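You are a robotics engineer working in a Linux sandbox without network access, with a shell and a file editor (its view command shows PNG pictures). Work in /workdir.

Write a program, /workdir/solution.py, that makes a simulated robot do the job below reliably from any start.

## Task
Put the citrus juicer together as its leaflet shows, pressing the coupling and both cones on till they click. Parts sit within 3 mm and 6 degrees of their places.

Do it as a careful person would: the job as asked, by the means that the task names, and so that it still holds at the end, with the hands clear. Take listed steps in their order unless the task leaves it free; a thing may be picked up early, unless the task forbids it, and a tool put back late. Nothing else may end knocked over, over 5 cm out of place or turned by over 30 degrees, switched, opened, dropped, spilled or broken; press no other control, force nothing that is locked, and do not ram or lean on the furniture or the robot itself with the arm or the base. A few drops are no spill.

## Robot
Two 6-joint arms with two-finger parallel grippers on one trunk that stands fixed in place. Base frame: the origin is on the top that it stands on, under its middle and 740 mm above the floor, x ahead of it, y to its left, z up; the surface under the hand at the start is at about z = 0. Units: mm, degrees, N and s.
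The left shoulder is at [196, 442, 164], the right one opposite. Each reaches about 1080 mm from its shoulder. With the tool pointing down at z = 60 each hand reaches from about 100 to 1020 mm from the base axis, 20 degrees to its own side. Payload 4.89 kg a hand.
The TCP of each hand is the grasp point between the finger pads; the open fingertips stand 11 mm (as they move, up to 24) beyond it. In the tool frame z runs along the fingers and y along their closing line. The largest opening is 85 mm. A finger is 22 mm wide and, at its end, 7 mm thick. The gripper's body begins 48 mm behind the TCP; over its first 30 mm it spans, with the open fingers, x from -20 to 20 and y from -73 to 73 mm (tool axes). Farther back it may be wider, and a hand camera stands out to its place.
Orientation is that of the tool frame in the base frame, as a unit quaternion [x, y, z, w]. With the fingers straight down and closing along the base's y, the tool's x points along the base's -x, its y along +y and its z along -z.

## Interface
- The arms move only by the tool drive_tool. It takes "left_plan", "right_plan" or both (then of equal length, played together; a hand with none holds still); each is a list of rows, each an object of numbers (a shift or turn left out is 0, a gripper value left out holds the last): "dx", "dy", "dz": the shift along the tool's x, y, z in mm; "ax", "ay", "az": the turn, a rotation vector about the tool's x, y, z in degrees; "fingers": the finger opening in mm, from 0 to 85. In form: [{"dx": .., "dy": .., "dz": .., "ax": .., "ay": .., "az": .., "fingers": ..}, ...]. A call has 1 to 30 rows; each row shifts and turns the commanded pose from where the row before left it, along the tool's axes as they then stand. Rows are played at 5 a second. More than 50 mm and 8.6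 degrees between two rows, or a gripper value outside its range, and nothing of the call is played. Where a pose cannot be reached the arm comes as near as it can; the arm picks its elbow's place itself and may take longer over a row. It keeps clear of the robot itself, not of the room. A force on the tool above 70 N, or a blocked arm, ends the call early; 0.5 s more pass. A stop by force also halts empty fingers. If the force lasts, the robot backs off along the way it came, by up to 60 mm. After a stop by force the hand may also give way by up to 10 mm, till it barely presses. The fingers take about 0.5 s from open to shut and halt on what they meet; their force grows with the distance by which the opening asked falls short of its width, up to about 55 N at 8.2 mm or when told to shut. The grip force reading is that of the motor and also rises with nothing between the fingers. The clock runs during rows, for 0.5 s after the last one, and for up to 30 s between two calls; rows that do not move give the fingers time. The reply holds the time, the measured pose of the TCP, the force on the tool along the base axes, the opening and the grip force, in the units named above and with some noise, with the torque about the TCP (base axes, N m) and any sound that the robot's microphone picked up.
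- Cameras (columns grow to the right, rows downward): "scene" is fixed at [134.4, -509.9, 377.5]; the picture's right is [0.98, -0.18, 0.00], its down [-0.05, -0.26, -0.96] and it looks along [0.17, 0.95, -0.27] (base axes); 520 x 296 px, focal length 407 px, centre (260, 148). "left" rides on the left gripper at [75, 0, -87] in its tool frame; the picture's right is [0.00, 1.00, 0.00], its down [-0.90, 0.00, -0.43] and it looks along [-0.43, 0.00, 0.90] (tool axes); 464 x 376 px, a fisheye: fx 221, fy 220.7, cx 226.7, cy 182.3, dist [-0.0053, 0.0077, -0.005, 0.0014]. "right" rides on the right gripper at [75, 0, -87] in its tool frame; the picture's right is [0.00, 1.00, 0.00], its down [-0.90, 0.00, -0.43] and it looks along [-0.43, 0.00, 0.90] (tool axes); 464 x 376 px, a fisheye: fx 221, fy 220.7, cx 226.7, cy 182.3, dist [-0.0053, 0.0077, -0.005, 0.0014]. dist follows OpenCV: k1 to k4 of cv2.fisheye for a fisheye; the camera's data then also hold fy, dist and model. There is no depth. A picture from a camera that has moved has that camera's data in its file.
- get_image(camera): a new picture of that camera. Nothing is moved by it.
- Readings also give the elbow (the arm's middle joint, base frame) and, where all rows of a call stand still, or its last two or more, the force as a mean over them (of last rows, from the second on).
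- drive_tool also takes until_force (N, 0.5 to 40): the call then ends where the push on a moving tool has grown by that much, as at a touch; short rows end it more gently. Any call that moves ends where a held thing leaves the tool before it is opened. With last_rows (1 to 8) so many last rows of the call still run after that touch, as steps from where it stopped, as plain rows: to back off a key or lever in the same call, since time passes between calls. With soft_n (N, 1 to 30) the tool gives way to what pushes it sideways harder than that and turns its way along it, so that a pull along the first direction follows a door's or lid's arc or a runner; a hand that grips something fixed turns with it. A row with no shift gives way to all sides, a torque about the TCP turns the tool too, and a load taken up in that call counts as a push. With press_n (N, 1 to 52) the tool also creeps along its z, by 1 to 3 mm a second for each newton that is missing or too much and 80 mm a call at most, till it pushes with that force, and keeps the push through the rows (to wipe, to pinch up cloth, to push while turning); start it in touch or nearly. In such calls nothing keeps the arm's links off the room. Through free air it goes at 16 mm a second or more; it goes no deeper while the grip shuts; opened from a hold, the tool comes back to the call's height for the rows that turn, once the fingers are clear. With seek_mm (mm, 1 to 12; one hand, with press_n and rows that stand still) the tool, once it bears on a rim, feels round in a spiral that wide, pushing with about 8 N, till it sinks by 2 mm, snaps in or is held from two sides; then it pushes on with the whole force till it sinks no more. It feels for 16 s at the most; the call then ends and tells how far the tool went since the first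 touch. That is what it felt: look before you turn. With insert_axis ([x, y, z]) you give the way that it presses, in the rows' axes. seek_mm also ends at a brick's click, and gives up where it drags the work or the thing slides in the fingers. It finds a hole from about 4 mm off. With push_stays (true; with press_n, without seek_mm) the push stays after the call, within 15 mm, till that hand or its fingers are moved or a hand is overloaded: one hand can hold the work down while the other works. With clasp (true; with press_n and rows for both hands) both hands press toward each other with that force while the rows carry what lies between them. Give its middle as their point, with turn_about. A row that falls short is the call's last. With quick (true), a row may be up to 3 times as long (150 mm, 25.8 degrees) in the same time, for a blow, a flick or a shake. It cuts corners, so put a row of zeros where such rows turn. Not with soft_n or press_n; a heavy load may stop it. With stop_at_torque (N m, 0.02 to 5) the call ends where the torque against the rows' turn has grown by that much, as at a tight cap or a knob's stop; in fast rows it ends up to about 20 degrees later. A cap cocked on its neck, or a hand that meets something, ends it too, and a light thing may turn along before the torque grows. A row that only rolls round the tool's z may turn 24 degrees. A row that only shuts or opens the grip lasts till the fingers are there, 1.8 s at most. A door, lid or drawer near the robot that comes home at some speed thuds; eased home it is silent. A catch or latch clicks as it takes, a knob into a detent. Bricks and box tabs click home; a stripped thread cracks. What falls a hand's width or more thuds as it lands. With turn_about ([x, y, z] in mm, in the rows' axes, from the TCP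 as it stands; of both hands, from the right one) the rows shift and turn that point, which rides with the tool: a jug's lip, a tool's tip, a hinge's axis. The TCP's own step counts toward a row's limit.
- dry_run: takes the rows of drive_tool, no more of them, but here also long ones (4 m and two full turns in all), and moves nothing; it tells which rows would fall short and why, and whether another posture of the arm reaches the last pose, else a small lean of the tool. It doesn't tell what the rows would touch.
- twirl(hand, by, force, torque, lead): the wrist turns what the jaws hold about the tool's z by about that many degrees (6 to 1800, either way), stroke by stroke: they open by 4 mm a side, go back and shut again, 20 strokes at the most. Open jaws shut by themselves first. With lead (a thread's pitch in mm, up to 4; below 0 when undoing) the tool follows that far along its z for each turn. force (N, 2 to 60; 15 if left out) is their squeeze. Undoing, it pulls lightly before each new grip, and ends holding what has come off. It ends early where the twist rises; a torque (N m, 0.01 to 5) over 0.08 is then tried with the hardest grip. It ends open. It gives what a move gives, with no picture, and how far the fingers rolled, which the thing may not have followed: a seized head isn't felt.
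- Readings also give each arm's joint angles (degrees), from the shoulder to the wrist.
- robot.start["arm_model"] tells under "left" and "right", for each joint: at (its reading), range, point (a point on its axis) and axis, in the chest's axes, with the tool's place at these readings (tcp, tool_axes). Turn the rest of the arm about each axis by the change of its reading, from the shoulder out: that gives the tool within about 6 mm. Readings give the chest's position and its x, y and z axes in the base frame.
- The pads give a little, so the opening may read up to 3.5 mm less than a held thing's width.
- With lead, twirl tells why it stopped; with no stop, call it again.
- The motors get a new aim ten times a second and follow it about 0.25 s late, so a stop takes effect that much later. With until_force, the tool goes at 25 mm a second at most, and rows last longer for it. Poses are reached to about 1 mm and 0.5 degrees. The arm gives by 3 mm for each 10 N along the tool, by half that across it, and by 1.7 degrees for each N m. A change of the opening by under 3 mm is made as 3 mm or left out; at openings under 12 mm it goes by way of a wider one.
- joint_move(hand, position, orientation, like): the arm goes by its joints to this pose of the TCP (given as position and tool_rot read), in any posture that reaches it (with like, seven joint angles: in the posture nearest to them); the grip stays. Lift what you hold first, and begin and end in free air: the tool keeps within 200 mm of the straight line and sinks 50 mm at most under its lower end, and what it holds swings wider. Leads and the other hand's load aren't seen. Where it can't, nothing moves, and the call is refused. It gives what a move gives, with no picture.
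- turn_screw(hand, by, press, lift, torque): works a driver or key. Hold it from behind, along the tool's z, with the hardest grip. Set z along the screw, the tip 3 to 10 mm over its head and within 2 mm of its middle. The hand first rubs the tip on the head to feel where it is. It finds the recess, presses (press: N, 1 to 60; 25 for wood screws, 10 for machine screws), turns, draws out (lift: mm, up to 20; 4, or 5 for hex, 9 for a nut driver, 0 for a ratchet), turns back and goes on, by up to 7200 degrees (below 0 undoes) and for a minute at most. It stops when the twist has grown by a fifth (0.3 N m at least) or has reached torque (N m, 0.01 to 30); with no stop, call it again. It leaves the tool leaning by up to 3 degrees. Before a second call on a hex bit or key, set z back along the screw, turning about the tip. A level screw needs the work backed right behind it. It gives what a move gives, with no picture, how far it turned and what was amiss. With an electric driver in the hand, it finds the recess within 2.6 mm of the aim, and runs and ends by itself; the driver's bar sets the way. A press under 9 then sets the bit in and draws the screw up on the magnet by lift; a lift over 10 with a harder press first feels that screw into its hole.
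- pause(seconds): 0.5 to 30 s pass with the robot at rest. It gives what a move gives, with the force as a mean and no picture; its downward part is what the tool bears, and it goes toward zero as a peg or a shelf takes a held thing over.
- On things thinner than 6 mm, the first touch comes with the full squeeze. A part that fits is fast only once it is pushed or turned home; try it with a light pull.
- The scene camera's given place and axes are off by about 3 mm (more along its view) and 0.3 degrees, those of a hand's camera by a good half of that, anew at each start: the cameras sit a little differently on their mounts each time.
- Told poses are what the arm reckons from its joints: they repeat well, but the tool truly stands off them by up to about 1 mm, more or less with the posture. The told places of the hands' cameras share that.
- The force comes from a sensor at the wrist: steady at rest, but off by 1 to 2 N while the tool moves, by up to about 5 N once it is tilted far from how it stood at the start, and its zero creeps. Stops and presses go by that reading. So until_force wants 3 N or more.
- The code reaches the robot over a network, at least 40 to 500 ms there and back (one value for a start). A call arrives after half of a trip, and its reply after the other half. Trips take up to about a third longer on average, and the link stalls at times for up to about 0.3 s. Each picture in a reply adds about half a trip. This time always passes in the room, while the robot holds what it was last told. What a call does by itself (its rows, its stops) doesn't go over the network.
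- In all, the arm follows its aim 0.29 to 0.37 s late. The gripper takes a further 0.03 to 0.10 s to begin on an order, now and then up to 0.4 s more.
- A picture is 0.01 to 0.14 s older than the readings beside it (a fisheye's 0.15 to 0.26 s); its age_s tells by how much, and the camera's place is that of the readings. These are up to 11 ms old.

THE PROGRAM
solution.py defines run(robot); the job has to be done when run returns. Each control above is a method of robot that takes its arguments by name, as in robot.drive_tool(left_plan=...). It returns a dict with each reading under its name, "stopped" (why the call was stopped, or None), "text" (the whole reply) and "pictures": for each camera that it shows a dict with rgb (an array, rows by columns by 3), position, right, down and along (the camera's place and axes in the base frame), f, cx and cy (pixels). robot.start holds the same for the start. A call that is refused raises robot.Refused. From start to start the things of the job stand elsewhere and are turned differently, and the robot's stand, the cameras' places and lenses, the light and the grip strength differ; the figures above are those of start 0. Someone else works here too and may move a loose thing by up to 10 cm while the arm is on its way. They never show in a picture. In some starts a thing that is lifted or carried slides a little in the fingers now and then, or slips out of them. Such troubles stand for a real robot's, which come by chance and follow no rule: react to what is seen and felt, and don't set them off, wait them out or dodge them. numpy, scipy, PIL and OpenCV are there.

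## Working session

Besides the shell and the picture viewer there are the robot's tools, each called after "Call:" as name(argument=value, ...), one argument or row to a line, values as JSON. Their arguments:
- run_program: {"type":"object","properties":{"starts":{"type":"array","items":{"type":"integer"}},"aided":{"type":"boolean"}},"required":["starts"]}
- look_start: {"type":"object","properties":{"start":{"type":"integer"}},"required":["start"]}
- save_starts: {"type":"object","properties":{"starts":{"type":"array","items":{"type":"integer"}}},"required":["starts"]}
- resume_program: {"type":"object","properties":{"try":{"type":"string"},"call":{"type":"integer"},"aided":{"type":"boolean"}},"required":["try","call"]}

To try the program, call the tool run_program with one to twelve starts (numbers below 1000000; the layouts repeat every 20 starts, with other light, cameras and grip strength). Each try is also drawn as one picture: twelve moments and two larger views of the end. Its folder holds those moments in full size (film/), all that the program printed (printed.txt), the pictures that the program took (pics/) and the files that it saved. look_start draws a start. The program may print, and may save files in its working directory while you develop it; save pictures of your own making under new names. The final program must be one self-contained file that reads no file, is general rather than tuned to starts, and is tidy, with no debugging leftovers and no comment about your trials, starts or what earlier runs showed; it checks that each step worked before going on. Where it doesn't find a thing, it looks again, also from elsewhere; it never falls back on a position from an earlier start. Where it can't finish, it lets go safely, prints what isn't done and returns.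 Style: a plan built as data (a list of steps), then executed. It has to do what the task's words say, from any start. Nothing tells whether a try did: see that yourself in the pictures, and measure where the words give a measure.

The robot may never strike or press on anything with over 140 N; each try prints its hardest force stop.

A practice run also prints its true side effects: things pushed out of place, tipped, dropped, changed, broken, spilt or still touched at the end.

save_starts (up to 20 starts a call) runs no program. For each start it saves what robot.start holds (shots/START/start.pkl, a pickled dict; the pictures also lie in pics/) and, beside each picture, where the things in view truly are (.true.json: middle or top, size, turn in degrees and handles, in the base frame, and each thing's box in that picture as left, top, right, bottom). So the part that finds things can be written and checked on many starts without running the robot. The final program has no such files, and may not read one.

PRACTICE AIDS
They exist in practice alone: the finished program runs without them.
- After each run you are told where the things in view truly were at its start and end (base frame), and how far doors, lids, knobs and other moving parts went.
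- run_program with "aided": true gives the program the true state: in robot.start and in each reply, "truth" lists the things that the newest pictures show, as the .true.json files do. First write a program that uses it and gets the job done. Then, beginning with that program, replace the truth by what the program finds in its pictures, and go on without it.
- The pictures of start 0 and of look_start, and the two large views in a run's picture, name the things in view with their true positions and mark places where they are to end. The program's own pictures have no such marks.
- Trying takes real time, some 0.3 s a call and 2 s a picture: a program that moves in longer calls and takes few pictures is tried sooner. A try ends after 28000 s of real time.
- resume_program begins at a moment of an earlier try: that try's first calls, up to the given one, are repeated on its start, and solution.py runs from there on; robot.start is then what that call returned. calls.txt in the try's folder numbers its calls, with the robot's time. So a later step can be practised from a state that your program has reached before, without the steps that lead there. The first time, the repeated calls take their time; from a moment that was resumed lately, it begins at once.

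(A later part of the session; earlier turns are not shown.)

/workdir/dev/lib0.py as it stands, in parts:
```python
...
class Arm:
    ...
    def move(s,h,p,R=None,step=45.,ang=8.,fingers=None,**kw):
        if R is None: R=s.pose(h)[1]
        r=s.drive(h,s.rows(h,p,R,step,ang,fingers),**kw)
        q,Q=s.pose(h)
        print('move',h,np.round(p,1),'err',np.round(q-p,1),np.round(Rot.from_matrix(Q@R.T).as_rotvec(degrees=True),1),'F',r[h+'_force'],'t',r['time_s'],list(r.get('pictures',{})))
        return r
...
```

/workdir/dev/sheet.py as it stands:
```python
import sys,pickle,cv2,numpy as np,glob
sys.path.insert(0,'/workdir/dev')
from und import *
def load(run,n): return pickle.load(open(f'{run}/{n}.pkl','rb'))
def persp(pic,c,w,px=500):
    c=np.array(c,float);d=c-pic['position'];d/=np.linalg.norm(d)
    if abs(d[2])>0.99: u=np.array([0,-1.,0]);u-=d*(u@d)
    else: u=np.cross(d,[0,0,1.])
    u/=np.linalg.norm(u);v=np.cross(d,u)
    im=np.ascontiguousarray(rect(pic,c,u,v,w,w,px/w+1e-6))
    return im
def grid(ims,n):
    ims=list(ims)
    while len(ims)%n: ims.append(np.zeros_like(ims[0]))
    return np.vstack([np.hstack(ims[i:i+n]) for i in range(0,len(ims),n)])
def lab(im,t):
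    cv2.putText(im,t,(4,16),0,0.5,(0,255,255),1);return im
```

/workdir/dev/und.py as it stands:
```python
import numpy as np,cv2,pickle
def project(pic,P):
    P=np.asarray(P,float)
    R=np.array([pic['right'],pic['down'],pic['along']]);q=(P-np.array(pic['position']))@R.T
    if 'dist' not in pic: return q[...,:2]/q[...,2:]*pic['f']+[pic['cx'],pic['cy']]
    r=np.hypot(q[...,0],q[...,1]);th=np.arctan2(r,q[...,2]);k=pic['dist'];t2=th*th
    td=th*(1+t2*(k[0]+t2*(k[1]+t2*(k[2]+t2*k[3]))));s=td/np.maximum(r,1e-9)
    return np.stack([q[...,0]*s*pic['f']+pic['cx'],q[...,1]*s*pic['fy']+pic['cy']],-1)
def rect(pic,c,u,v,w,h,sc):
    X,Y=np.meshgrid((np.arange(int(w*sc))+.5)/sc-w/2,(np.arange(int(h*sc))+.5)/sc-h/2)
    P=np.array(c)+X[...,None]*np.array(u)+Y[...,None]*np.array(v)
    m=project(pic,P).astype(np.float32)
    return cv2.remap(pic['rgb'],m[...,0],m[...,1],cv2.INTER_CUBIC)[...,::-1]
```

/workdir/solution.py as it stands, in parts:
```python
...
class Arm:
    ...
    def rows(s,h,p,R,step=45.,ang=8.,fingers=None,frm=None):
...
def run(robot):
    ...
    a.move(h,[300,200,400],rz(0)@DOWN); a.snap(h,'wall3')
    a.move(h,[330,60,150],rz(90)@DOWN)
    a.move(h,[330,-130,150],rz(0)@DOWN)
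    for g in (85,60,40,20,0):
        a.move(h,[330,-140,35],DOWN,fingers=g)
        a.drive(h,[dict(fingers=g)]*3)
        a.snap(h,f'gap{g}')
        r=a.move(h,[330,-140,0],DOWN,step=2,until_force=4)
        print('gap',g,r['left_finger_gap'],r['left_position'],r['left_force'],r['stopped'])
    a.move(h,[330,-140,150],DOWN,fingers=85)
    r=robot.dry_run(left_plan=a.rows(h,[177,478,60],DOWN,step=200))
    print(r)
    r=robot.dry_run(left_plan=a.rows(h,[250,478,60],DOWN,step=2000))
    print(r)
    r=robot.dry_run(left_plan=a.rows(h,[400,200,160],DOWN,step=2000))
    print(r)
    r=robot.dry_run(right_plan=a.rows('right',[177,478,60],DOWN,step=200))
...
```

View /workdir/v/a.png

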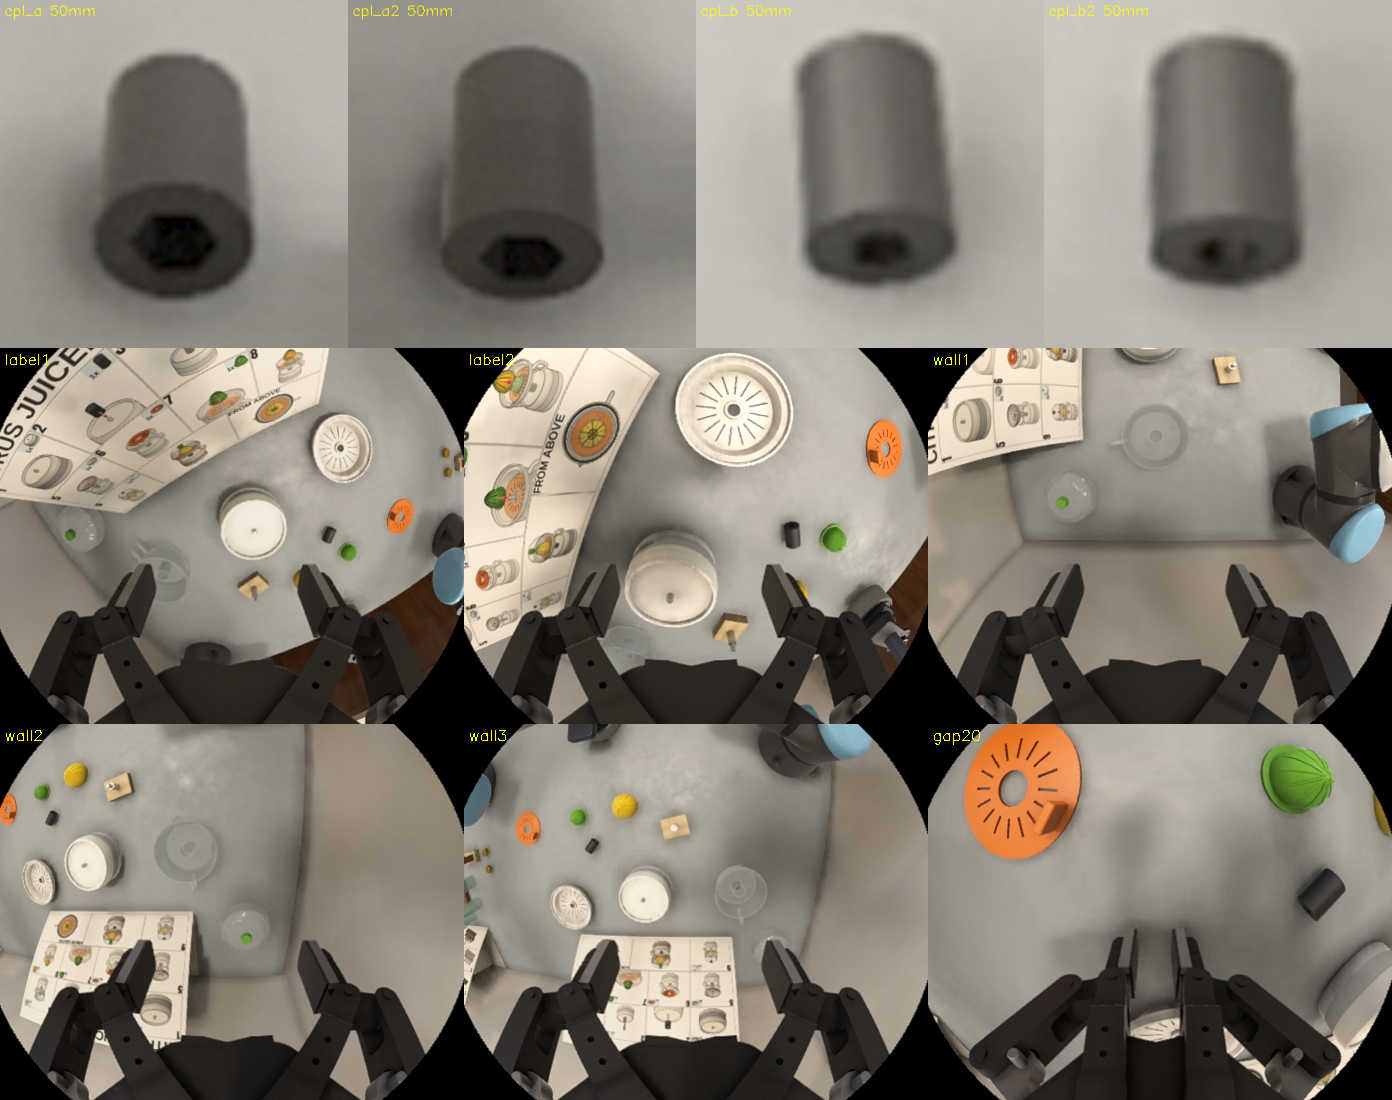

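```bash
cd /workdir; cat > dev/kin.py <<'E'
import math

import cv2
import numpy as np
from scipy import ndimage
from scipy.optimize import least_squares
from scipy.spatial.transform import Rotation

UP = np.array([0.0, 0.0, 1.0])
DOWN = np.diag([-1.0, 1.0, -1.0])
HANDS = ("left", "right")


def turn(vector):
    return Rotation.from_rotvec(vector, degrees=True).as_matrix()


def turn_of(matrix):
    return Rotation.from_matrix(matrix).as_rotvec(degrees=True)


def rz(angle):
    return turn([0.0, 0.0, angle])


def ry(angle):
    return turn([0.0, angle, 0.0])


def unit(vector):
    return vector / np.maximum(np.linalg.norm(vector, axis=-1, keepdims=True), 1e-9)


def wrap(angle, period=360.0):
    return (angle + period / 2) % period - period / 2


def tip_reach(gap):
    return float(np.interp(gap, [0, 20, 40, 60, 85], [24.0, 24.0, 22.7, 18.9, 11.0]))


def hand_balls(gap):
    tip, half = tip_reach(gap), gap / 2
    balls = [(0, 0, -135, 42), (0, 0, -105, 40), (82, 0, -98, 26), (52, 0, -112, 16)]
    for s in (-1, 1):
        balls += [(0, s * 18, -74, 27), (0, s * (46 + 0.12 * gap), -68, 19), (0, s * (33 + 0.25 * gap), tip - 68, 17),
                  (0, s * (half + 14), tip - 48, 16), (0, s * (half + 5), tip - 28, 12),
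                  (6, s * (half + 3.5), tip - 7, 6), (-6, s * (half + 3.5), tip - 7, 6)]
    return np.array(balls, float)


class Arm:
    LATERAL, SHOULDER_OUT, ELBOW_OUT, UPPER, FORE, WRIST, TOOL = 134.0, 138.0, 7.0, 425.0, 392.0, 100.0, 242.0

    def __init__(self, hand, start):
        model = start["arm_model"][hand]
        self.side = 1.0 if hand == "left" else -1.0
        self.root = np.array(start["chest position"]) + model["point"][0]
        self.limits = np.delete(np.array(model["range"]), 2, axis=0)

    def frames(self, joints):
        q = np.radians(np.atleast_2d(joints))[:, :, None]
        heading = -self.side * q[:, 0]
        ahead = np.hstack([np.cos(heading), np.sin(heading), 0 * heading])
        inward = self.side * np.cross(ahead, UP)
        elbow = self.root + self.UPPER * (np.sin(q[:, 1]) * ahead + np.cos(q[:, 1]) * UP)
        fore = q[:, 1] + q[:, 2]
        wrist = elbow + self.FORE * (np.sin(fore) * ahead + np.cos(fore) * UP)
        pitch = fore - q[:, 3]
        out = np.cos(pitch) * ahead - np.sin(pitch) * UP
        z = -(np.cos(pitch) * UP + np.sin(pitch) * ahead) * np.sin(q[:, 4]) + inward * np.cos(q[:, 4])
        x = -out * np.cos(q[:, 5]) + self.side * np.cross(z, out) * np.sin(q[:, 5])
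        centre = wrist + self.LATERAL * inward + self.WRIST * out
        return inward, elbow, wrist, out, centre, np.stack([x, np.cross(z, x), z], axis=-1)

    def pose(self, joints):
        *_, centre, axes = self.frames(joints)
        return centre + self.TOOL * axes[..., 2], axes

    def joints(self, position, axes):
        axes = np.reshape(axes, (-1, 3, 3))
        z = axes[..., 2]
        centre = np.reshape(position, (-1, 3)) - self.TOOL * z - self.root
        with np.errstate(invalid="ignore"):
            heading = np.arctan2(centre[:, 1], centre[:, 0]) + self.side * np.arcsin(self.LATERAL / np.hypot(*centre[:, :2].T))
            ahead = np.stack([np.cos(heading), np.sin(heading), 0 * heading], axis=-1)
            inward = self.side * np.cross(ahead, UP)
            out = unit(self.side * np.cross(z, inward))
            wrist = centre - self.WRIST * out
            far, high = (wrist * ahead).sum(-1), wrist[:, 2]
            bend = np.arccos((far ** 2 + high ** 2 - self.UPPER ** 2 - self.FORE ** 2) / (2 * self.UPPER * self.FORE))
            lift = np.arctan2(far, high) - np.arctan2(self.FORE * np.sin(bend), self.UPPER + self.FORE * np.cos(bend))
            pitch = np.arctan2(-out[:, 2], (out * ahead).sum(-1))
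            x = axes[..., 0]
            roll = np.arctan2(self.side * (x * np.cross(z, out)).sum(-1), -(x * out).sum(-1))
            q = np.degrees(np.stack([-self.side * heading, lift, bend, lift + bend - pitch,
                                     np.arccos((z * inward).sum(-1)), roll], axis=-1))
        return q

    def links(self, joints):
        inward, elbow, wrist, out, centre, axes = self.frames(joints)
        root = self.root + 0 * inward
        z = axes[..., 2]
        return [(root - 140 * UP, root + 20 * UP, 62, 4),
                (root + 60 * inward, root + 158 * inward, 60, 3),
                (root + 138 * inward + 0.15 * (elbow - root), root + 138 * inward + 0.9 * (elbow - root), 52, 7),
                (elbow + 20 * inward, elbow + 147 * inward, 58, 4),
                (elbow + 7 * inward + 0.15 * (wrist - elbow), wrist + 7 * inward, 41, 9),
                (wrist - 13 * inward, wrist + 127 * inward, 42, 5),
                (centre - 110 * out, centre + 10 * out, 42, 4),
                (centre - 20 * z, centre + 80 * z, 42, 4)]

    def balls(self, joints, gap, load=()):
        groups = []
        for a, b, radius, count in self.links(joints):
            points = a[:, None] + np.linspace(0, 1, count)[:, None] * (b - a)[:, None]
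            groups.append((points, np.full(count, float(radius))))
        position, axes = self.pose(joints)
        local = np.vstack([hand_balls(gap), np.reshape(load, (-1, 4))])
        groups.append((position[:, None] + local[:, :3] @ axes.transpose(0, 2, 1), local[:, 3]))
        return groups


def between(first, second):
    (p, r), (q, s) = first, second
    square = (p ** 2).sum(-1)[:, :, None] + (q ** 2).sum(-1)[:, None, :] - 2 * p @ q.transpose(0, 2, 1)
    return (np.sqrt(np.maximum(square, 0)) - r[:, None] - s).min(axis=(1, 2))


def joined(groups):
    return np.concatenate([g[0] for g in groups], axis=1), np.concatenate([g[1] for g in groups])
E
python3 - <<'E'
import sys,pickle; sys.path.insert(0,'dev')
from kin import *
for s in (0,2,9,13):
    d=pickle.load(open(f'shots/{s}/start.pkl','rb'))
    for h in HANDS:
        a=Arm(h,d); q=np.delete(d[h+'_joint angles'],2)
        p,R=a.pose(q); R0=Rotation.from_quat(d[h+'_tool_rot']).as_matrix()
        print(h,np.round(p[0]-d[h+'_position'],1),np.round(turn_of(R[0]@R0.T),2),np.round(a.joints(d[h+'_position'],R0)[0]-q,2))
        # compare with product of exponentials
        m=d['arm_model'][h]; rng=np.random.default_rng(0); dq=rng.uniform(-25,25,7); dq[2]=0
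        P=np.array(m['tcp']); RR=np.array(m['tool_axes']).T
        for j in range(6,-1,-1):
            if j==2: continue
            T=turn(np.array(m['axis'][j])*dq[j]); P=m['point'][j]+T@(P-m['point'][j]); RR=T@RR
        q2=np.delete(np.array(m['at'])+dq,2); p,R=a.pose(q2)
        print('   ',np.round(p[0]-P-d['chest position'],1),np.round(turn_of(R[0]@RR.T),2),np.round(a.joints(p,R)[0]-q2,2))
E
cat > dev/exp_dry.py <<'E'
import pickle,re
def rows_for(poses):
    out=[]
    for (p,R),(q,Q) in zip(poses,poses[1:]):
        d=R.T@(q-p); t=turn_of(R.T@Q)
        out.append(dict(zip(('dx','dy','dz','ax','ay','az'),map(float,[*d,*t]))))
    return out
def run(robot):
    st=robot.start; last=[st]
    arms={h:Arm(h,st) for h in HANDS}
    def pose(h): return np.array(last[0][h+'_position']),Rotation.from_quat(last[0][h+'_tool_rot']).as_matrix()
    def goq(h,q,fingers=None):
        a=arms[h]; q0=a.joints(*pose(h))[0]
        n=int(np.abs(q-q0).max()/2.5)+2
        P,R=a.pose(np.linspace(q0,q,n)); rows=rows_for(list(zip(P,R)))
        if fingers is not None: rows[0]['fingers']=fingers
        for i in range(0,len(rows),30):
            last[0]=robot.drive_tool(**{h+'_plan':rows[i:i+30]})
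        print('goq',h,np.round(q),last[0][h+'_joint angles'],np.round(pose(h)[0]-P[-1],1),last[0]['stopped'])
    goq('right',np.array([0,0,40,40,90,0.]))
    goq('left',arms['left'].joints([330,420,300],DOWN)[0],40)
    # settling behaviour
    for tgt in ([330,400,280],[360,380,250],[330,420,300]):
        for i in range(4):
            p,R=pose('left'); last[0]=robot.drive_tool(left_plan=rows_for([(p,R),(p/2+np.array(tgt)/2,DOWN),(np.array(tgt,float),DOWN)]))
            print(np.round(pose('left')[0]-tgt,1),np.round(turn_of(pose('left')[1]@DOWN.T),2),end='|')
        last[0]=robot.pause(seconds=1.0); print('pause',np.round(pose('left')[0]-tgt,1))
    rng=np.random.default_rng(1); data=[]; a=arms['left']; q0=a.joints(*pose('left'))[0]
    while len(data)<260:
        ang=rng.uniform(-75,75); r=rng.uniform(110,260); z=rng.uniform(20,220)
        p=np.array([60+r*np.cos(np.radians(ang)),420+r*np.sin(np.radians(ang)),z])
        R=rz(rng.uniform(0,360))@ry(rng.choice([0,0,15,30,45]))@rz(rng.uniform(0,360))@DOWN
        q=a.joints(p,R)[0]
        if np.isnan(q).any() or abs(q[5])>170: continue
        Q=np.linspace(q0,q,31); P,RR=a.pose(Q)
        t=robot.dry_run(left_plan=rows_for(list(zip(P,RR))))['text']
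        data.append((Q,t))
    pickle.dump((data,last[0]),open('dry.pkl','wb'))
    for c in ('scene','left','right'): robot.get_image(camera=c)
E
cat dev/kin.py dev/exp_dry.py > solution.py
```

```text
left [ 0.1 -0.1 -0.3] [-0.02  0.02 -0.1 ] [-3.0000e-02  2.7450e+01 -1.6450e+01 -1.6898e+02 -2.0000e-02  1.8007e+02]
    [ 0. -0. -0.] [ 0. -0. -0.] [   1.33   30.03  -40.37 -190.66    1.04  180.89]
right [ 0.  -0.4 -0.5] [ 0.  0. -0.] [ 3.0000e-02  3.0010e+01 -4.4900e+01 -1.9489e+02  0.0000e+00 -1.7997e+02]
    [-0.1 -0.   0. ] [-0. -0. -0.] [   0.   nan   nan   nan    0. -180.]
left [0.3 0.2 0.2] [-0.03  0.    0.  ] [ 5.0000e-02  2.6970e+01 -3.2270e+01 -1.8530e+02  3.0000e-02 -1.7995e+02]
    [ 0. -0.  0.] [ 0. -0. -0.] [  -0.   nan   nan   nan    0. -180.]
right [-0.2 -0.2  0.1] [ 0.01  0.01 -0.  ] [ 3.0000e-02  2.8990e+01 -3.9940e+01 -1.9093e+02  1.0000e-02 -1.7997e+02]
    [ 0.   0.  -0.1] [-0.01  0.   -0.  ] [   0.   nan   nan   nan    0. -180.]
left [ 0.4 -0.4 -0.8] [-0.1  0.   0. ] [-5.0000e-02  2.8100e+01 -3.6640e+01 -1.8844e+02  0.0000e+00  1.7995e+02]
    [ 0.1 -0.  -0. ] [-0.    0.   -0.01] [  0.  nan  nan  nan   0. 180.]
right [ 0.1 -0.1 -0. ] [ 0.01 -0.09  0.01] [-1.0000e-02  2.9710e+01 -4.3320e+01  1.6632e+02 -6.0000e-02 -1.8000e+02]
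    [-0.  -0.  -0.1] [-0.    0.01  0.  ] [   0.   nan   nan   nan    0. -180.]
left [0.2 0.2 0.2] [-0. -0. -0.] [ 2.0000e-02  2.9910e+01 -3.9800e+01 -1.8989e+02  0.0000e+00  1.8002e+02]
    [-0.1 -0.   0. ] [-0.01 -0.01 -0.  ] [   0.   nan   nan   nan    0. -180.]
right [-0.4  0.4  0.2] [ 0.  0. -0.] [-4.0000e-02  3.2670e+01 -4.9450e+01 -1.9678e+02  0.0000e+00 -1.8004e+02]
    [-0.  -0.   0.1] [ 0.   -0.01 -0.  ] [   0.   nan   nan   nan    0. -180.]
```

Call:
run_program(
  starts=[9],
)

```text
start 9: the program crashed; ended at 16 s after 6 calls; force stops 0; side effects: none; picture: runs/006_start9/film.png
truly, at the start (base frame, mm): juicer motor base middle [355.0, 537.0, 37.0], turned 37.0 degrees; drive spindle middle [304.0, 688.0, 31.0], turned -105.0 degrees; juice pitcher middle [124.0, 799.0, 30.0], turned 176.0 degrees; pulp basket middle [418.0, 356.0, 13.0], turned -91.0 degrees; pulp control ring middle [410.0, 214.0, 12.0], turned 8.0 degrees; dust cover middle [416.0, 923.0, 32.0], turned -156.0 degrees; drive coupling middle [216.0, 364.0, 11.0], turned -118.0 degrees; lime cone middle [227.0, 443.0, 17.0], turned -28.0 degrees; lemon cone middle [207.0, 618.0, 23.0], turned -160.0 degrees; stand post middle [276.0, 3.0, 51.0], turned -90.0 degrees; glass vase middle [361.0, -55.0, 50.0], turned -90.0 degrees; glass vase middle [441.0, -55.0, 50.0], turned -90.0 degrees; brass thumb nut middle [326.0, 75.0, 8.0], turned -90.0 degrees; stand post middle [276.0, -53.0, 51.0], turned -90.0 degrees; brass thumb nut middle [271.0, 75.0, 8.0], turned -90.0 degrees; post holder middle [276.0, -25.0, 10.0], turned -90.0 degrees
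truly, at the end (base frame, mm): juicer motor base middle [355.0, 537.0, 37.0], turned 37.0 degrees; drive spindle middle [304.0, 688.0, 31.0], turned -105.0 degrees; juice pitcher middle [124.0, 799.0, 30.0], turned 176.0 degrees; pulp basket middle [418.0, 356.0, 13.0], turned -91.0 degrees; pulp control ring middle [410.0, 214.0, 12.0], turned 8.0 degrees; dust cover middle [416.0, 923.0, 32.0], turned -156.0 degrees; drive coupling middle [216.0, 364.0, 11.0], turned -118.0 degrees; lime cone middle [227.0, 443.0, 17.0], turned -28.0 degrees; lemon cone middle [207.0, 618.0, 23.0], turned -160.0 degrees; citrus juicer leaflet middle [638.0, 543.0, 133.0], turned -90.0 degrees; spindle holder middle [304.0, 688.0, 9.0], turned -105.0 degrees; post holder middle [276.0, -25.0, 10.0], turned -90.0 degrees; glass vase middle [361.0, -55.0, 50.0], turned -90.0 degrees; stand post middle [276.0, -53.0, 51.0], turned -90.0 degrees
goq right [ 0.  0. 40. 40. 90.  0.] [60.6, 50.9, 0.0, 91.6, 223.8, 88.5, 104.8] [ -70.6  651.6 -464.3] None
goq left [-30.  -7. 104. -84.  90. 150.] [-170.0, -64.2, 0.0, 126.0, 61.7, 90.0, -85.0] [-308.2  142.8 -491.9] None
Traceback (most recent call last):
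  File "solution.py", line 156, in run
    p,R=pose('left'); last[0]=robot.drive_tool(left_plan=rows_for([(p,R),(p/2+np.array(tgt)/2,DOWN),(np.array(tgt,float),DOWN)]))
                              ~~~~~~~~~~~~~~~~^^^^^^^^^^^^^^^^^^^^^^^^^^^^^^^^^^^^^^^^^^^^^^^^^^^^^^^^^^^^^^^^^^^^^^^^^^^^^^^^^^^
Refused: row 1 steps farther than a row can; nothing moved
```

```bash
cd /workdir; sed -i 's/out = unit(self.side \* np.cross(z, inward))/out = unit(self.side * np.cross(inward, z))/' dev/kin.py
python3 - <<'E'
import sys,pickle; sys.path.insert(0,'dev')
from kin import *
d=pickle.load(open(f'shots/0/start.pkl','rb'))
rng=np.random.default_rng(0)
for h in HANDS:
    a=Arm(h,d); q=np.delete(d[h+'_joint angles'],2)+rng.uniform(-25,25,(100,6))
    print(np.abs(a.joints(*a.pose(q))-q).max())
E
cat dev/kin.py dev/exp_dry.py > solution.py
```

```text
46.964871300922795
4.263256414560601e-14
```

Call:
run_program(
  starts=[9],
  aided=true,
)

```text
start 9: the program ran to its end; ended at 63 s after 280 calls; force stops 0; side effects: none; picture: runs/007_start9/film.png
truly, at the start (base frame, mm): juicer motor base middle [355.0, 537.0, 37.0], turned 37.0 degrees; drive spindle middle [304.0, 688.0, 31.0], turned -105.0 degrees; juice pitcher middle [124.0, 799.0, 30.0], turned 176.0 degrees; pulp basket middle [418.0, 356.0, 13.0], turned -91.0 degrees; pulp control ring middle [410.0, 214.0, 12.0], turned 8.0 degrees; dust cover middle [416.0, 923.0, 32.0], turned -156.0 degrees; drive coupling middle [216.0, 364.0, 11.0], turned -118.0 degrees; lime cone middle [227.0, 443.0, 17.0], turned -28.0 degrees; lemon cone middle [207.0, 618.0, 23.0], turned -160.0 degrees; stand post middle [276.0, 3.0, 51.0], turned -90.0 degrees; glass vase middle [361.0,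 -55.0, 50.0], turned -90.0 degrees; glass vase middle [441.0, -55.0, 50.0], turned -90.0 degrees; brass thumb nut middle [326.0, 75.0, 8.0], turned -90.0 degrees; stand post middle [276.0, -53.0, 51.0], turned -90.0 degrees; brass thumb nut middle [271.0, 75.0, 8.0], turned -90.0 degrees; post holder middle [276.0, -25.0, 10.0], turned -90.0 degrees
truly, at the end (base frame, mm): juicer motor base middle [355.0, 537.0, 37.0], turned 37.0 degrees; drive spindle middle [304.0, 688.0, 31.0], turned -105.0 degrees; juice pitcher middle [124.0, 799.0, 30.0], turned 176.0 degrees; pulp basket middle [418.0, 356.0, 13.0], turned -91.0 degrees; pulp control ring middle [410.0, 214.0, 12.0], turned 8.0 degrees; dust cover middle [416.0, 923.0, 32.0], turned -156.0 degrees; drive coupling middle [216.0, 364.0, 11.0], turned -118.0 degrees; lime cone middle [227.0, 443.0, 17.0], turned -28.0 degrees; lemon cone middle [207.0, 618.0, 23.0], turned -160.0 degrees; citrus juicer leaflet middle [638.0, 543.0, 133.0], turned -90.0 degrees; spindle holder middle [304.0, 688.0, 9.0], turned -105.0 degrees
goq right [ 0.  0. 40. 40. 90.  0.] [-0.1, -0.1, 0.0, 40.1, 39.9, 89.8, -0.1] [-0.8 -0.3  0.2] None
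goq left [-30. -37. 121.  84.  90. -30.] [-29.7, -37.0, 0.0, 121.4, 84.4, 90.1, -29.7] [-0.  -0.2 -0.3] None
[-0.5  0.3  0. ] [0. 0. 0.]|[ 0.5 -0.2  0.1] [0. 0. 0.]|[ 0.5 -0.2  0.1] [0. 0. 0.]|[-0.4  0.4  0. ] [0. 0. 0.]|pause [-0.4  0.4  0. ]
[-0.1 -0.4 -0.1] [0.   0.11 0.  ]|[ 0.3  0.5 -0.1] [0. 0. 0.]|[-0.4 -0.2 -0.2] [0. 0. 0.]|[-0.4 -0.2 -0.2] [0. 0. 0.]|pause [-0.4 -0.2 -0.2]
[0.6 0.4 0.1] [-0.11 -0.11  0.  ]|[ 0.  -0.6  0. ] [0. 0. 0.]|[0.  0.5 0.2] [0. 0. 0.]|[0.  0.5 0.2] [0. 0. 0.]|pause [0.  0.5 0.2]
```

```bash
cd /workdir; python3 - <<'E'
import sys,pickle,re,collections; sys.path.insert(0,'dev')
from kin import *
data,last=pickle.load(open('runs/007_start9/dry.pkl','rb'))
d=pickle.load(open(f'shots/9/start.pkl','rb')); a=Arm('left',d)
print(collections.Counter(re.sub(r'[-\d.]+','#',re.sub(r'row [\d, ]+\(','(',t))[:110] for Q,t in data))
names=['base','sh','up','elb','fore','w1','w2','w3','hand']
def cl(Q):
    g=a.balls(Q,40); out={}
    for i in range(4):
        for j in range(5,9):
            out[names[i]+'-'+names[j]]=between(g[i],g[j])
    out['fore-hand']=between(g[4],g[8]); out['w1-hand']=between(g[5],g[8])
    return out
okmin=collections.defaultdict(list); fails=[]
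for Q,t in data:
    c=cl(Q); m=re.search(r'\(row (\d+): ([^;]*);',t)
    n=int(m.group(1)) if m else 31
    for k,v in c.items(): okmin[k].append(v[:n].min())
    if m:
        k=min(c,key=lambda k:c[k][n]); fails.append((round(c[k][n]),k,m.group(2)[-12:],np.round(Q[n]).tolist()))
for k,v in okmin.items(): print(k,np.round(np.sort(v)[:6]))
fails.sort(reverse=True)
for f in fails[:25]: print(f)
print(len(fails),np.percentile([f[0] for f in fails],[10,50,90]))
E
```

```text
Counter({'every row is in reach': 134, "left hand would fall short: (row #: the arm would meet the robot's body; short by # mm and # degrees; no clear": 120, "left hand would fall short: (row #: the arm would meet the robot's body; short by # mm and # degrees; another ": 6})
base-w1 [31. 32. 32. 33. 34. 34.]
base-w2 [80. 81. 82. 82. 83. 83.]
base-w3 [ 87.  95.  97.  98. 100. 101.]
base-hand [13. 25. 27. 30. 35. 37.]
sh-w1 [49. 49. 50. 50. 50. 51.]
sh-w2 [41. 43. 43. 46. 47. 47.]
sh-w3 [57. 64. 71. 72. 76. 77.]
sh-hand [ 9. 11. 13. 14. 14. 14.]
up-w1 [45. 46. 46. 47. 47. 47.]
up-w2 [35. 36. 37. 38. 38. 38.]
up-w3 [101. 103. 111. 113. 114. 114.]
up-hand [39. 41. 42. 43. 48. 50.]
elb-w1 [292. 292. 292. 292. 292. 292.]
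elb-w2 [282. 282. 282. 282. 282. 282.]
elb-w3 [314. 315. 322. 330. 330. 342.]
elb-hand [301. 306. 306. 307. 308. 311.]
fore-hand [25. 36. 42. 50. 54. 58.]
w1-hand [24. 33. 38. 45. 46. 47.]
(63, 'w1-hand', "robot's body", [-40.0, -55.0, 129.0, 74.0, 90.0, -29.0])
(63, 'w1-hand', "robot's body", [-44.0, -53.0, 135.0, 82.0, 90.0, 35.0])
(63, 'w1-hand', "robot's body", [-45.0, -54.0, 132.0, 79.0, 90.0, -16.0])
(63, 'w1-hand', "robot's body", [-46.0, -52.0, 133.0, 80.0, 90.0, 32.0])
(63, 'w1-hand', "robot's body", [-47.0, -53.0, 133.0, 80.0, 90.0, 15.0])
(63, 'w1-hand', "robot's body", [-48.0, -53.0, 134.0, 92.0, 86.0, -23.0])
(63, 'w1-hand', "robot's body", [-49.0, -53.0, 132.0, 79.0, 90.0, -52.0])
(63, 'w1-hand', "robot's body", [-51.0, -54.0, 128.0, 74.0, 90.0, -75.0])
(63, 'w1-hand', "robot's body", [-52.0, -54.0, 137.0, 83.0, 90.0, 3.0])
(63, 'w1-hand', "robot's body", [-52.0, -54.0, 134.0, 80.0, 90.0, -43.0])
(63, 'w1-hand', "robot's body", [-54.0, -55.0, 137.0, 83.0, 83.0, 26.0])
(63, 'w1-hand', "robot's body", [-55.0, -54.0, 134.0, 80.0, 90.0, -10.0])
(63, 'w1-hand', "robot's body", [-56.0, -55.0, 134.0, 79.0, 90.0, -60.0])
(63, 'w1-hand', "robot's body", [-72.0, -55.0, 131.0, 76.0, 90.0, -87.0])
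(62, 'w1-hand', "robot's body", [-44.0, -53.0, 140.0, 90.0, 103.0, -116.0])
(62, 'sh-hand', "robot's body", [-40.0, -58.0, 133.0, 75.0, 90.0, -16.0])
(62, 'sh-hand', "robot's body", [-72.0, -55.0, 136.0, 81.0, 90.0, 51.0])
(61, 'sh-hand', "robot's body", [-57.0, -55.0, 133.0, 75.0, 86.0, 18.0])
(61, 'sh-hand', "robot's body", [-71.0, -55.0, 135.0, 80.0, 90.0, 65.0])
(60, 'w1-hand', "robot's body", [-51.0, -53.0, 142.0, 98.0, 107.0, -41.0])
(59, 'sh-hand', "robot's body", [-66.0, -57.0, 136.0, 80.0, 90.0, 26.0])
(57, 'sh-hand', "robot's body", [-68.0, -55.0, 140.0, 85.0, 90.0, 38.0])
(55, 'sh-hand', "robot's body", [-65.0, -56.0, 148.0, 101.0, 100.0, 81.0])
(51, 'sh-hand', "robot's body", [-39.0, -59.0, 134.0, 75.0, 90.0, -20.0])
(49, 'sh-hand', "robot's body", [-40.0, -58.0, 134.0, 75.0, 90.0, -80.0])
126 [13.5 25.  63. ]
```

```bash
cd /workdir; python3 - <<'E'
import sys,pickle,re,collections; sys.path.insert(0,'dev')
from kin import *
from sheet import *
ims=[]
for s in (0,4,9,16,15,7):
    pic=pickle.load(open(f'shots/{s}/start.pkl','rb'))['pictures']['scene']
    im=np.ascontiguousarray(pic['rgb'][...,::-1])
    for x,col in ((0,(0,0,255)),(-100,(0,255,0)),(100,(255,0,0))):
        for z in range(0,1300,100):
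            P=np.array([x,0,z]);
            if (P-pic['position'])@pic['along']<50: continue
            u=project(pic,P); cv2.circle(im,tuple(int(round(v)) for v in u),2,col,-1)
            if x==0: cv2.putText(im,str(z//100),tuple(int(round(v))+3 for v in u),0,0.35,(0,255,255))
    ims.append(lab(im,str(s)))
cv2.imwrite('v/a.png',grid(ims,3))
E
```

```text
(no output)
```

View /workdir/v/a.png

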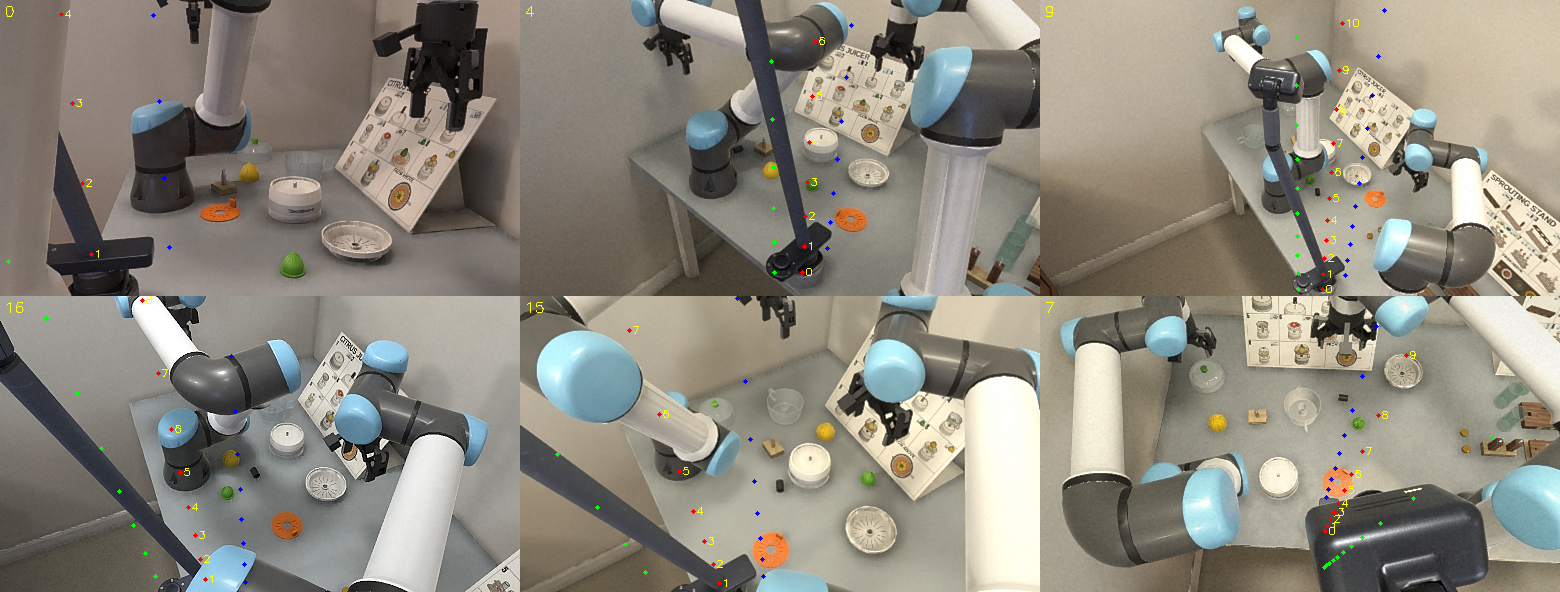

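```bash
cd /workdir; python3 - <<'E'
import sys,pickle,re,collections; sys.path.insert(0,'dev')
from kin import *
data,last=pickle.load(open('runs/007_start9/dry.pkl','rb'))
d=pickle.load(open(f'shots/9/start.pkl','rb')); a=Arm('left',d)
names=['base','sh','up','elb','fore','w1','w2','w3','hand']
M=np.vstack([np.linspace([12,0,110,22],[-160,0,780,22],24),[[-145,0,900,85],[0,0,40,45],[50,0,100,32],[-40,0,100,32]]])
def cl(Q):
    g=a.balls(Q,40); out={}
    for i in range(4):
        for j in range(5,9):
            out[names[i]+'-'+names[j]]=between(g[i],g[j])
    out['fore-hand']=between(g[4],g[8]); out['w1-hand']=between(g[5],g[8])
    out['mast']=between(joined(g),(M[None,:,:3],M[:,3]))
    return out
okmin=collections.defaultdict(list); fails=collections.defaultdict(list)
for Q,t in data:
    c=cl(Q); m=re.search(r'\(row (\d+): ([^;]*);',t)
    n=int(m.group(1)) if m else 31
    for k,v in c.items(): okmin[k].append(v[:n].min())
    if m:
        k=min(c,key=lambda k:c[k][n]); fails[k].append((round(c[k][n]),np.round(Q[n]).astype(int).tolist()))
for k,v in fails.items():
    v.sort(reverse=True); print(k,len(v),[x[0] for x in v],'\n   ok',np.round(np.sort(okmin[k])[:6]),v[:3])
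E
```

```text
mast 39 [29, 27, 25, 17, 16, 14, 13, 11, 9, 8, 8, 8, 6, 6, 3, 3, 2, 1, 1, 1, 1, 0, 0, -4, -5, -5, -7, -7, -7, -7, -8, -9, -9, -12, -12, -15, -15, -15, -16] 
   ok [-11. -10.  -9.  -8.  -8.  -7.] [(29, [-39, -61, 140, 78, 90, -14]), (27, [-49, -45, 147, 91, 84, -113]), (25, [-39, -59, 134, 75, 90, -20])]
sh-hand 71 [38, 31, 30, 28, 28, 28, 28, 28, 28, 27, 27, 27, 26, 26, 26, 25, 25, 25, 25, 25, 25, 25, 25, 24, 24, 24, 23, 22, 22, 22, 22, 22, 22, 21, 21, 21, 20, 20, 20, 20, 19, 19, 19, 19, 19, 18, 18, 17, 17, 17, 16, 16, 16, 16, 15, 14, 14, 14, 14, 13, 11, 11, 10, 9, 9, 8, 8, 6, 6, 5, 4] 
   ok [ 9. 11. 13. 14. 14. 14.] [(38, [24, -10, 149, 99, 103, 92]), (31, [-66, -48, 140, 79, 90, 101]), (30, [-103, -55, 158, 103, 90, -146])]
base-w1 15 [32, 31, 30, 30, 29, 29, 29, 28, 26, 26, 24, 24, 23, 22, 19] 
   ok [31. 32. 32. 33. 34. 34.] [(32, [-58, -34, 159, 125, 90, -41]), (31, [41, -18, 160, 168, 116, 108]), (30, [20, -38, 159, 121, 90, 68])]
base-hand 1 [5] 
   ok [13. 25. 27. 30. 35. 37.] [(5, [38, -56, 154, 100, 112, -25])]
```

```bash
cd /workdir; cat > dev/motion.py <<'E'


class Trouble(Exception):
    pass


MAST = np.vstack([np.linspace([12, 0, 110, 22], [-160, 0, 780, 22], 24),
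                  [[-145, 0, 900, 85], [0, 0, 40, 45], [50, 0, 100, 32], [-40, 0, 100, 32]]])
HEADROOM = 90.0


class Room:
    def __init__(self):
        self.posts = {}
        self.wall = 560.0
        self.leaflet = None
        self.right_end = None

    def slack(self, points, radii, skip=()):
        x, y, z = np.moveaxis(points, -1, 0)
        gaps = [self.wall - 20 - y]
        if self.leaflet is None:
            gaps.append(np.maximum(450 - x, z - 280))
        else:
            front, middle = self.leaflet
            slope = (front - x) * 0.885 + z * 0.466
            gaps.append(np.maximum.reduce([slope, z - 268, np.abs(y - middle) - 213]) - 12)
            gaps.append(np.maximum.reduce([slope, z - 268, y - self.right_end + 40]) - 12)
            gaps.append(np.maximum(z - 25, y - self.right_end))
            gaps.append(np.maximum(z - 115, y - self.right_end + 60))
            gaps.append(front + 190 - x)
        for name, posts in self.posts.items():
            if name not in skip:
                for px, py, radius, height in posts:
                    side, top = np.hypot(x - px, y - py) - radius, z - height
                    gaps.append(np.where((side > 0) & (top > 0), np.hypot(side, top), np.maximum(side, top)) - 4)
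        return (np.minimum.reduce(gaps) - radii).min(axis=1)


def rows_through(poses):
    rows = []
    for (p, axes), (q, next_axes) in zip(poses, poses[1:]):
        values = [*(axes.T @ (q - p)), *turn_of(axes.T @ next_axes)]
        rows.append(dict(zip(("dx", "dy", "dz", "ax", "ay", "az"), map(float, values))))
    return rows


def straight(start, end, step=40.0, angle=7.0):
    swing = turn_of(end[1] @ start[1].T)
    count = max(1, math.ceil(np.linalg.norm(end[0] - start[0]) / step), math.ceil(np.linalg.norm(swing) / angle))
    return [(start[0] + t * (end[0] - start[0]), turn(t * swing) @ start[1]) for t in np.linspace(0, 1, count + 1)]


def raised(pose, height):
    return pose[0] + height * UP, pose[1]


class Body:
    def __init__(self, robot):
        self.robot = robot
        self.state = robot.start
        self.arms = {hand: Arm(hand, robot.start) for hand in HANDS}
        self.room = Room()
        self.loads = {hand: () for hand in HANDS}
        self.random = np.random.default_rng(0)

    def other(self, hand):
        return HANDS[1 - HANDS.index(hand)]

    def pose(self, hand):
        return np.array(self.state[hand + "_position"]), Rotation.from_quat(self.state[hand + "_tool_rot"]).as_matrix()

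    def joints(self, hand):
        return np.delete(self.state[hand + "_joint angles"], 2)

    def gap(self, hand):
        return self.state[hand + "_finger_gap"]

    def shape(self, hand):
        return self.arms[hand].balls(self.joints(hand), self.gap(hand), self.loads[hand])

    def slack(self, hand, joints, gap, load=(), skip=(), floor=-5.0, partner=True):
        arm = self.arms[hand]
        joints = np.atleast_2d(joints)
        result = np.full(len(joints), -999.0)
        with np.errstate(invalid="ignore"):
            valid = ((joints > arm.limits[:, 0] + 4) & (joints < arm.limits[:, 1] - 3)).all(axis=1)
            valid &= (joints[:, 2] > 14) & (np.abs(joints[:, 4] - 90) < 62)
        if not valid.any():
            return result
        groups = arm.balls(joints[valid], gap, load)
        moving, wrist, tool = joined(groups[1:]), joined(groups[5:]), groups[8]
        beside = self.shape(self.other(hand))
        bare = len(hand_balls(gap))
        result[valid] = np.minimum.reduce([
            between(joined(groups[:3]), wrist) - 34,
            between(joined(groups[4:6]), (tool[0][:, 2:], tool[1][2:])) - 25,
            between(moving, (MAST[None, :, :3], MAST[:, 3])) - 12,
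            between(moving, joined(beside if partner else beside[:1])) - 40,
            self.room.slack(*joined(groups[2:]), skip),
            (wrist[0][..., 2] - wrist[1]).min(axis=1) - floor])
        return result

    def drive(self, hand, rows, **options):
        for first in range(0, len(rows), 30):
            self.state = self.robot.drive_tool(**{hand + "_plan": rows[first:first + 30]}, **options)
            if self.state["stopped"]:
                break
        return self.state["stopped"]

    def line(self, hand, pose, step=40.0, fingers=None, **options):
        rows = rows_through(straight(self.pose(hand), pose, step))
        if fingers is not None:
            rows[0]["fingers"] = float(fingers)
        return self.drive(hand, rows, **options)

    def route(self, hand, start, goal, gap, load=()):
        arm = self.arms[hand]

        def slack(joints):
            return self.slack(hand, joints, gap, load, floor=HEADROOM)

        def free(a, b):
            count = int(np.abs(b - a).max() / 2.5) + 3
            along = np.linspace(0, 1, count)
            least = np.minimum(np.minimum(ends[0] * (a is start) * (1 - along), ends[1] * (b is goal) * along) - 1, -1)
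            return (slack(a + along[:, None] * (b - a)) >= least).all()

        ends = np.minimum(slack([start, goal]), 0)
        if free(start, goal):
            return [start, goal]
        nodes = [start, goal]
        for spread in (8, 18, 35):
            blend = self.random.uniform(0, 1, (60, 1)).round(1).clip(0, 1)
            blend[:15], blend[15:30] = 0, 1
            position, axes = arm.pose(start + blend * (goal - start))
            position = position + self.random.normal(0, 3 * spread, (60, 3)) + UP * self.random.uniform(20, 220, (60, 1))
            vias = arm.joints(position, axes)
            vias[:, 5] = (start + blend * (goal - start))[:, 5] + self.random.normal(0, spread, 60)
            nodes += list(vias[slack(vias) > 5][:30])
            table = np.array(nodes)
            cost = np.linalg.norm((table[:, None] - table) * [1, 1, 1, 0.6, 0.6, 0.3], axis=-1) + 10
            known = set()
            for _ in range(150):
                before = shortest_path(cost, indices=0, return_predecessors=True)[1]
                if before[1] < 0:
                    break
                chain = [1]
                while chain[0] != 0:
                    chain.insert(0, before[chain[0]])
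                for i, j in zip(chain, chain[1:]):
                    if (i, j) not in known and not free(nodes[i], nodes[j]):
                        cost[i, j] = cost[j, i] = np.inf
                        break
                    known.add((i, j))
                else:
                    return [nodes[i] for i in chain]
        return None

    def sweep(self, hand, route, step=44.0, angle=7.5):
        fine = np.vstack([np.linspace(a, b, int(np.abs(b - a).max() / 0.3) + 2) for a, b in zip(route, route[1:])])
        position, axes = self.arms[hand].pose(fine)
        swing = np.degrees(Rotation.from_matrix(axes[1:] @ axes[:-1].transpose(0, 2, 1)).magnitude())
        effort = np.maximum(np.linalg.norm(np.diff(position, axis=0), axis=1) / step, swing / angle)
        effort = np.concatenate([[0], np.cumsum(effort)])
        picks = np.searchsorted(effort, np.linspace(0, effort[-1], math.ceil(effort[-1] * 1.08) + 2)).clip(0, len(fine) - 1)
        return list(zip(position[picks], axes[picks]))

    def in_reach(self, hand, poses, gap):
        if len(poses) > 31:
            poses = [poses[i] for i in np.linspace(0, len(poses) - 1, 31).round().astype(int)]
        rows = rows_through([self.pose(hand)] + poses[1:])
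        rows[0]["fingers"] = float(np.clip(gap, 0, 85))
        return "fall short" not in self.robot.dry_run(**{hand + "_plan": rows})["text"]

    def travel_to(self, hand, goal, fingers=None):
        gap = max(self.gap(hand), fingers or 0)
        for _ in range(3):
            route = self.route(hand, self.joints(hand), goal, gap, self.loads[hand])
            if route is None:
                break
            poses = self.sweep(hand, route)
            if not self.in_reach(hand, poses, gap):
                continue
            rows = rows_through([self.pose(hand)] + poses[1:])
            if fingers is not None:
                rows[0]["fingers"] = float(fingers)
            stopped = self.drive(hand, rows)
            if stopped or np.linalg.norm(self.pose(hand)[0] - poses[-1][0]) > 6:
                raise Trouble(f"the {hand} arm didn't get through: {stopped}")
            return True
        return False

    def travel(self, hand, pose, fingers=None):
        return self.travel_to(hand, self.arms[hand].joints(*pose)[0], fingers)

    def make_room(self, hand, joints, gap, load=()):
        idle = self.other(hand)
        worker = joined(self.arms[hand].balls(joints, gap, load)[1:])
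        if between(worker, joined(self.shape(idle))).min() > 110:
            return True
        rests = np.array([[heading, lift, 55 - lift, 55, 90, 0] for heading in range(-60, 91, 15) for lift in (-12, 0)], float)
        rests = rests[self.slack(idle, rests, 85) > 5]
        shapes = joined(self.arms[idle].balls(rests, 85))
        room = np.array([between(worker, (points[None], shapes[1])).min() for points in shapes[0]])
        if between(worker, joined(self.shape(idle))).min() > max(room.max(initial=0) - 15, 42):
            return True
        order = np.argsort(-np.minimum(room, 200) + 0.1 * np.abs(rests[:, 0]))
        return any(self.travel_to(idle, rests[i]) for i in order[:4] if room[i] > 40)
E
sed -i 's/^from scipy.optimize import least_squares/from scipy.optimize import least_squares\nfrom scipy.sparse.csgraph import shortest_path/' dev/kin.py
cat > dev/aid.py <<'E'


import pickle
SIZES={'juicer motor base':(58,74),'drive coupling':(19,22),'drive spindle':(7,58),'spindle holder':(34,18),'juice pitcher':(80,60),'pulp basket':(63,26),'pulp control ring':(45,23),'lime cone':(22,34),'lemon cone':(28,46),'dust cover':(58,64)}
class Dev(Body):
    def __init__(s,robot):
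        super().__init__(robot); s.T={}; s.shots=[]; s.note(robot.start)
    def note(s,r):
        for t in r.get('truth') or []: s.T[t['name']]=t
        for n,(rad,h) in SIZES.items():
            if n in s.T: c=s.T[n]['centre']; s.room.posts[n]=[(c[0],c[1],rad,c[2]+h/2)]
        if 'citrus juicer leaflet' in s.T:
            c=s.T['citrus juicer leaflet']['centre']; s.room.leaflet=(c[0]-97,c[1]); s.room.wall=c[1]+450; s.room.right_end=c[1]-500
    def snap(s,h,tag=''):
        r=s.robot.get_image(camera=h); s.note(r)
        s.shots.append(dict(tag=tag,hand=h,pic=r['pictures'][h],truth=dict(s.T),state={k:v for k,v in s.state.items() if k not in('pictures','truth','text')}))
        return r['pictures'][h]
    def save(s): pickle.dump(s.shots,open('shots.pkl','wb'))
    def go(s,h,pose,fingers=None):
        q=s.arms[h].joints(*pose)
        if s.slack(h,q,85,s.loads[h],partner=False)[0]<0: return False
        s.make_room(h,q,85)
        return s.travel(h,pose,fingers)
E
cat > dev/exp.py <<'E'
def run(robot):
    b=Dev(robot)
    for h in HANDS: b.line(h,(np.array([*b.pose(h)[0][:2],380.]),DOWN))
    for y in (-50,-250): b.go('right',(np.array([330,y,320.]),DOWN)) and b.snap('right','survey')
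    for y in (420,250,80): b.go('left',(np.array([340,y,320.]),DOWN)) and b.snap('left','survey')
    h='left'
    for n,top in (('juicer motor base',74),('juice pitcher',60),('dust cover',64),('lemon cone',46),('drive spindle',58),('lime cone',34),('pulp basket',26),('pulp control ring',23)):
        c=np.array(b.T[n]['centre'],float); c[2]=top
        k=0
        for az,lean,off,up in ((0,0,50,60),(-90,0,0,45),(90,0,0,45),(170,0,0,45),(-150,0,-30,45),(0,35,-10,40),(-80,35,-10,40),(80,35,-10,40)):
            R=rz(az)@ry(-lean)@DOWN
            p=c+rz(az)@[off,0,up]
            if b.go(h,(p+UP*max(0,135-p[2]),R)):
                if b.slack(h,b.arms[h].joints(p,R),85)[0]>0:
                    b.line(h,(p,R)); b.snap(h,n); k+=1; b.line(h,(p+UP*max(0,135-p[2]),R))
        print(n,k,b.state['time_s'])
        b.save()
E
cat dev/kin.py dev/motion.py dev/aid.py dev/exp.py > solution.py
python3 - <<'E'
import pickle,time
exec(open('solution.py').read())
class R: start=pickle.load(open('shots/1/start.pkl','rb'))
b=Dev(R)
import json
for c in ('scene','left','right'): b.note({'truth':json.load(open(f'shots/1/pics/000_{c}.true.json'))['things']})
for h in HANDS: print(b.slack(h,b.joints(h),85))
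t=time.time(); q=b.arms['left'].joints([200,100,150],rz(170)@DOWN)[0]; r=b.route('left',b.joints('left'),q,85); print(np.round(r),time.time()-t,len(b.sweep('left',r)))
print(np.array([[abs(v) for v in row.values()] for row in rows_through(b.sweep('left',r))]).max(0))
E
```

```text
[21.82090556]
[65.50486406]
[[ -14.  -35.  113.   77.   90.  -14.]
 [  44.  -17.  134.  117.   90. -146.]] 0.009465932846069336 30
[1.19880592e+01 8.36065527e+00 7.62005490e+00 4.60661943e-03
 2.78468940e-03 6.89342396e+00]
```

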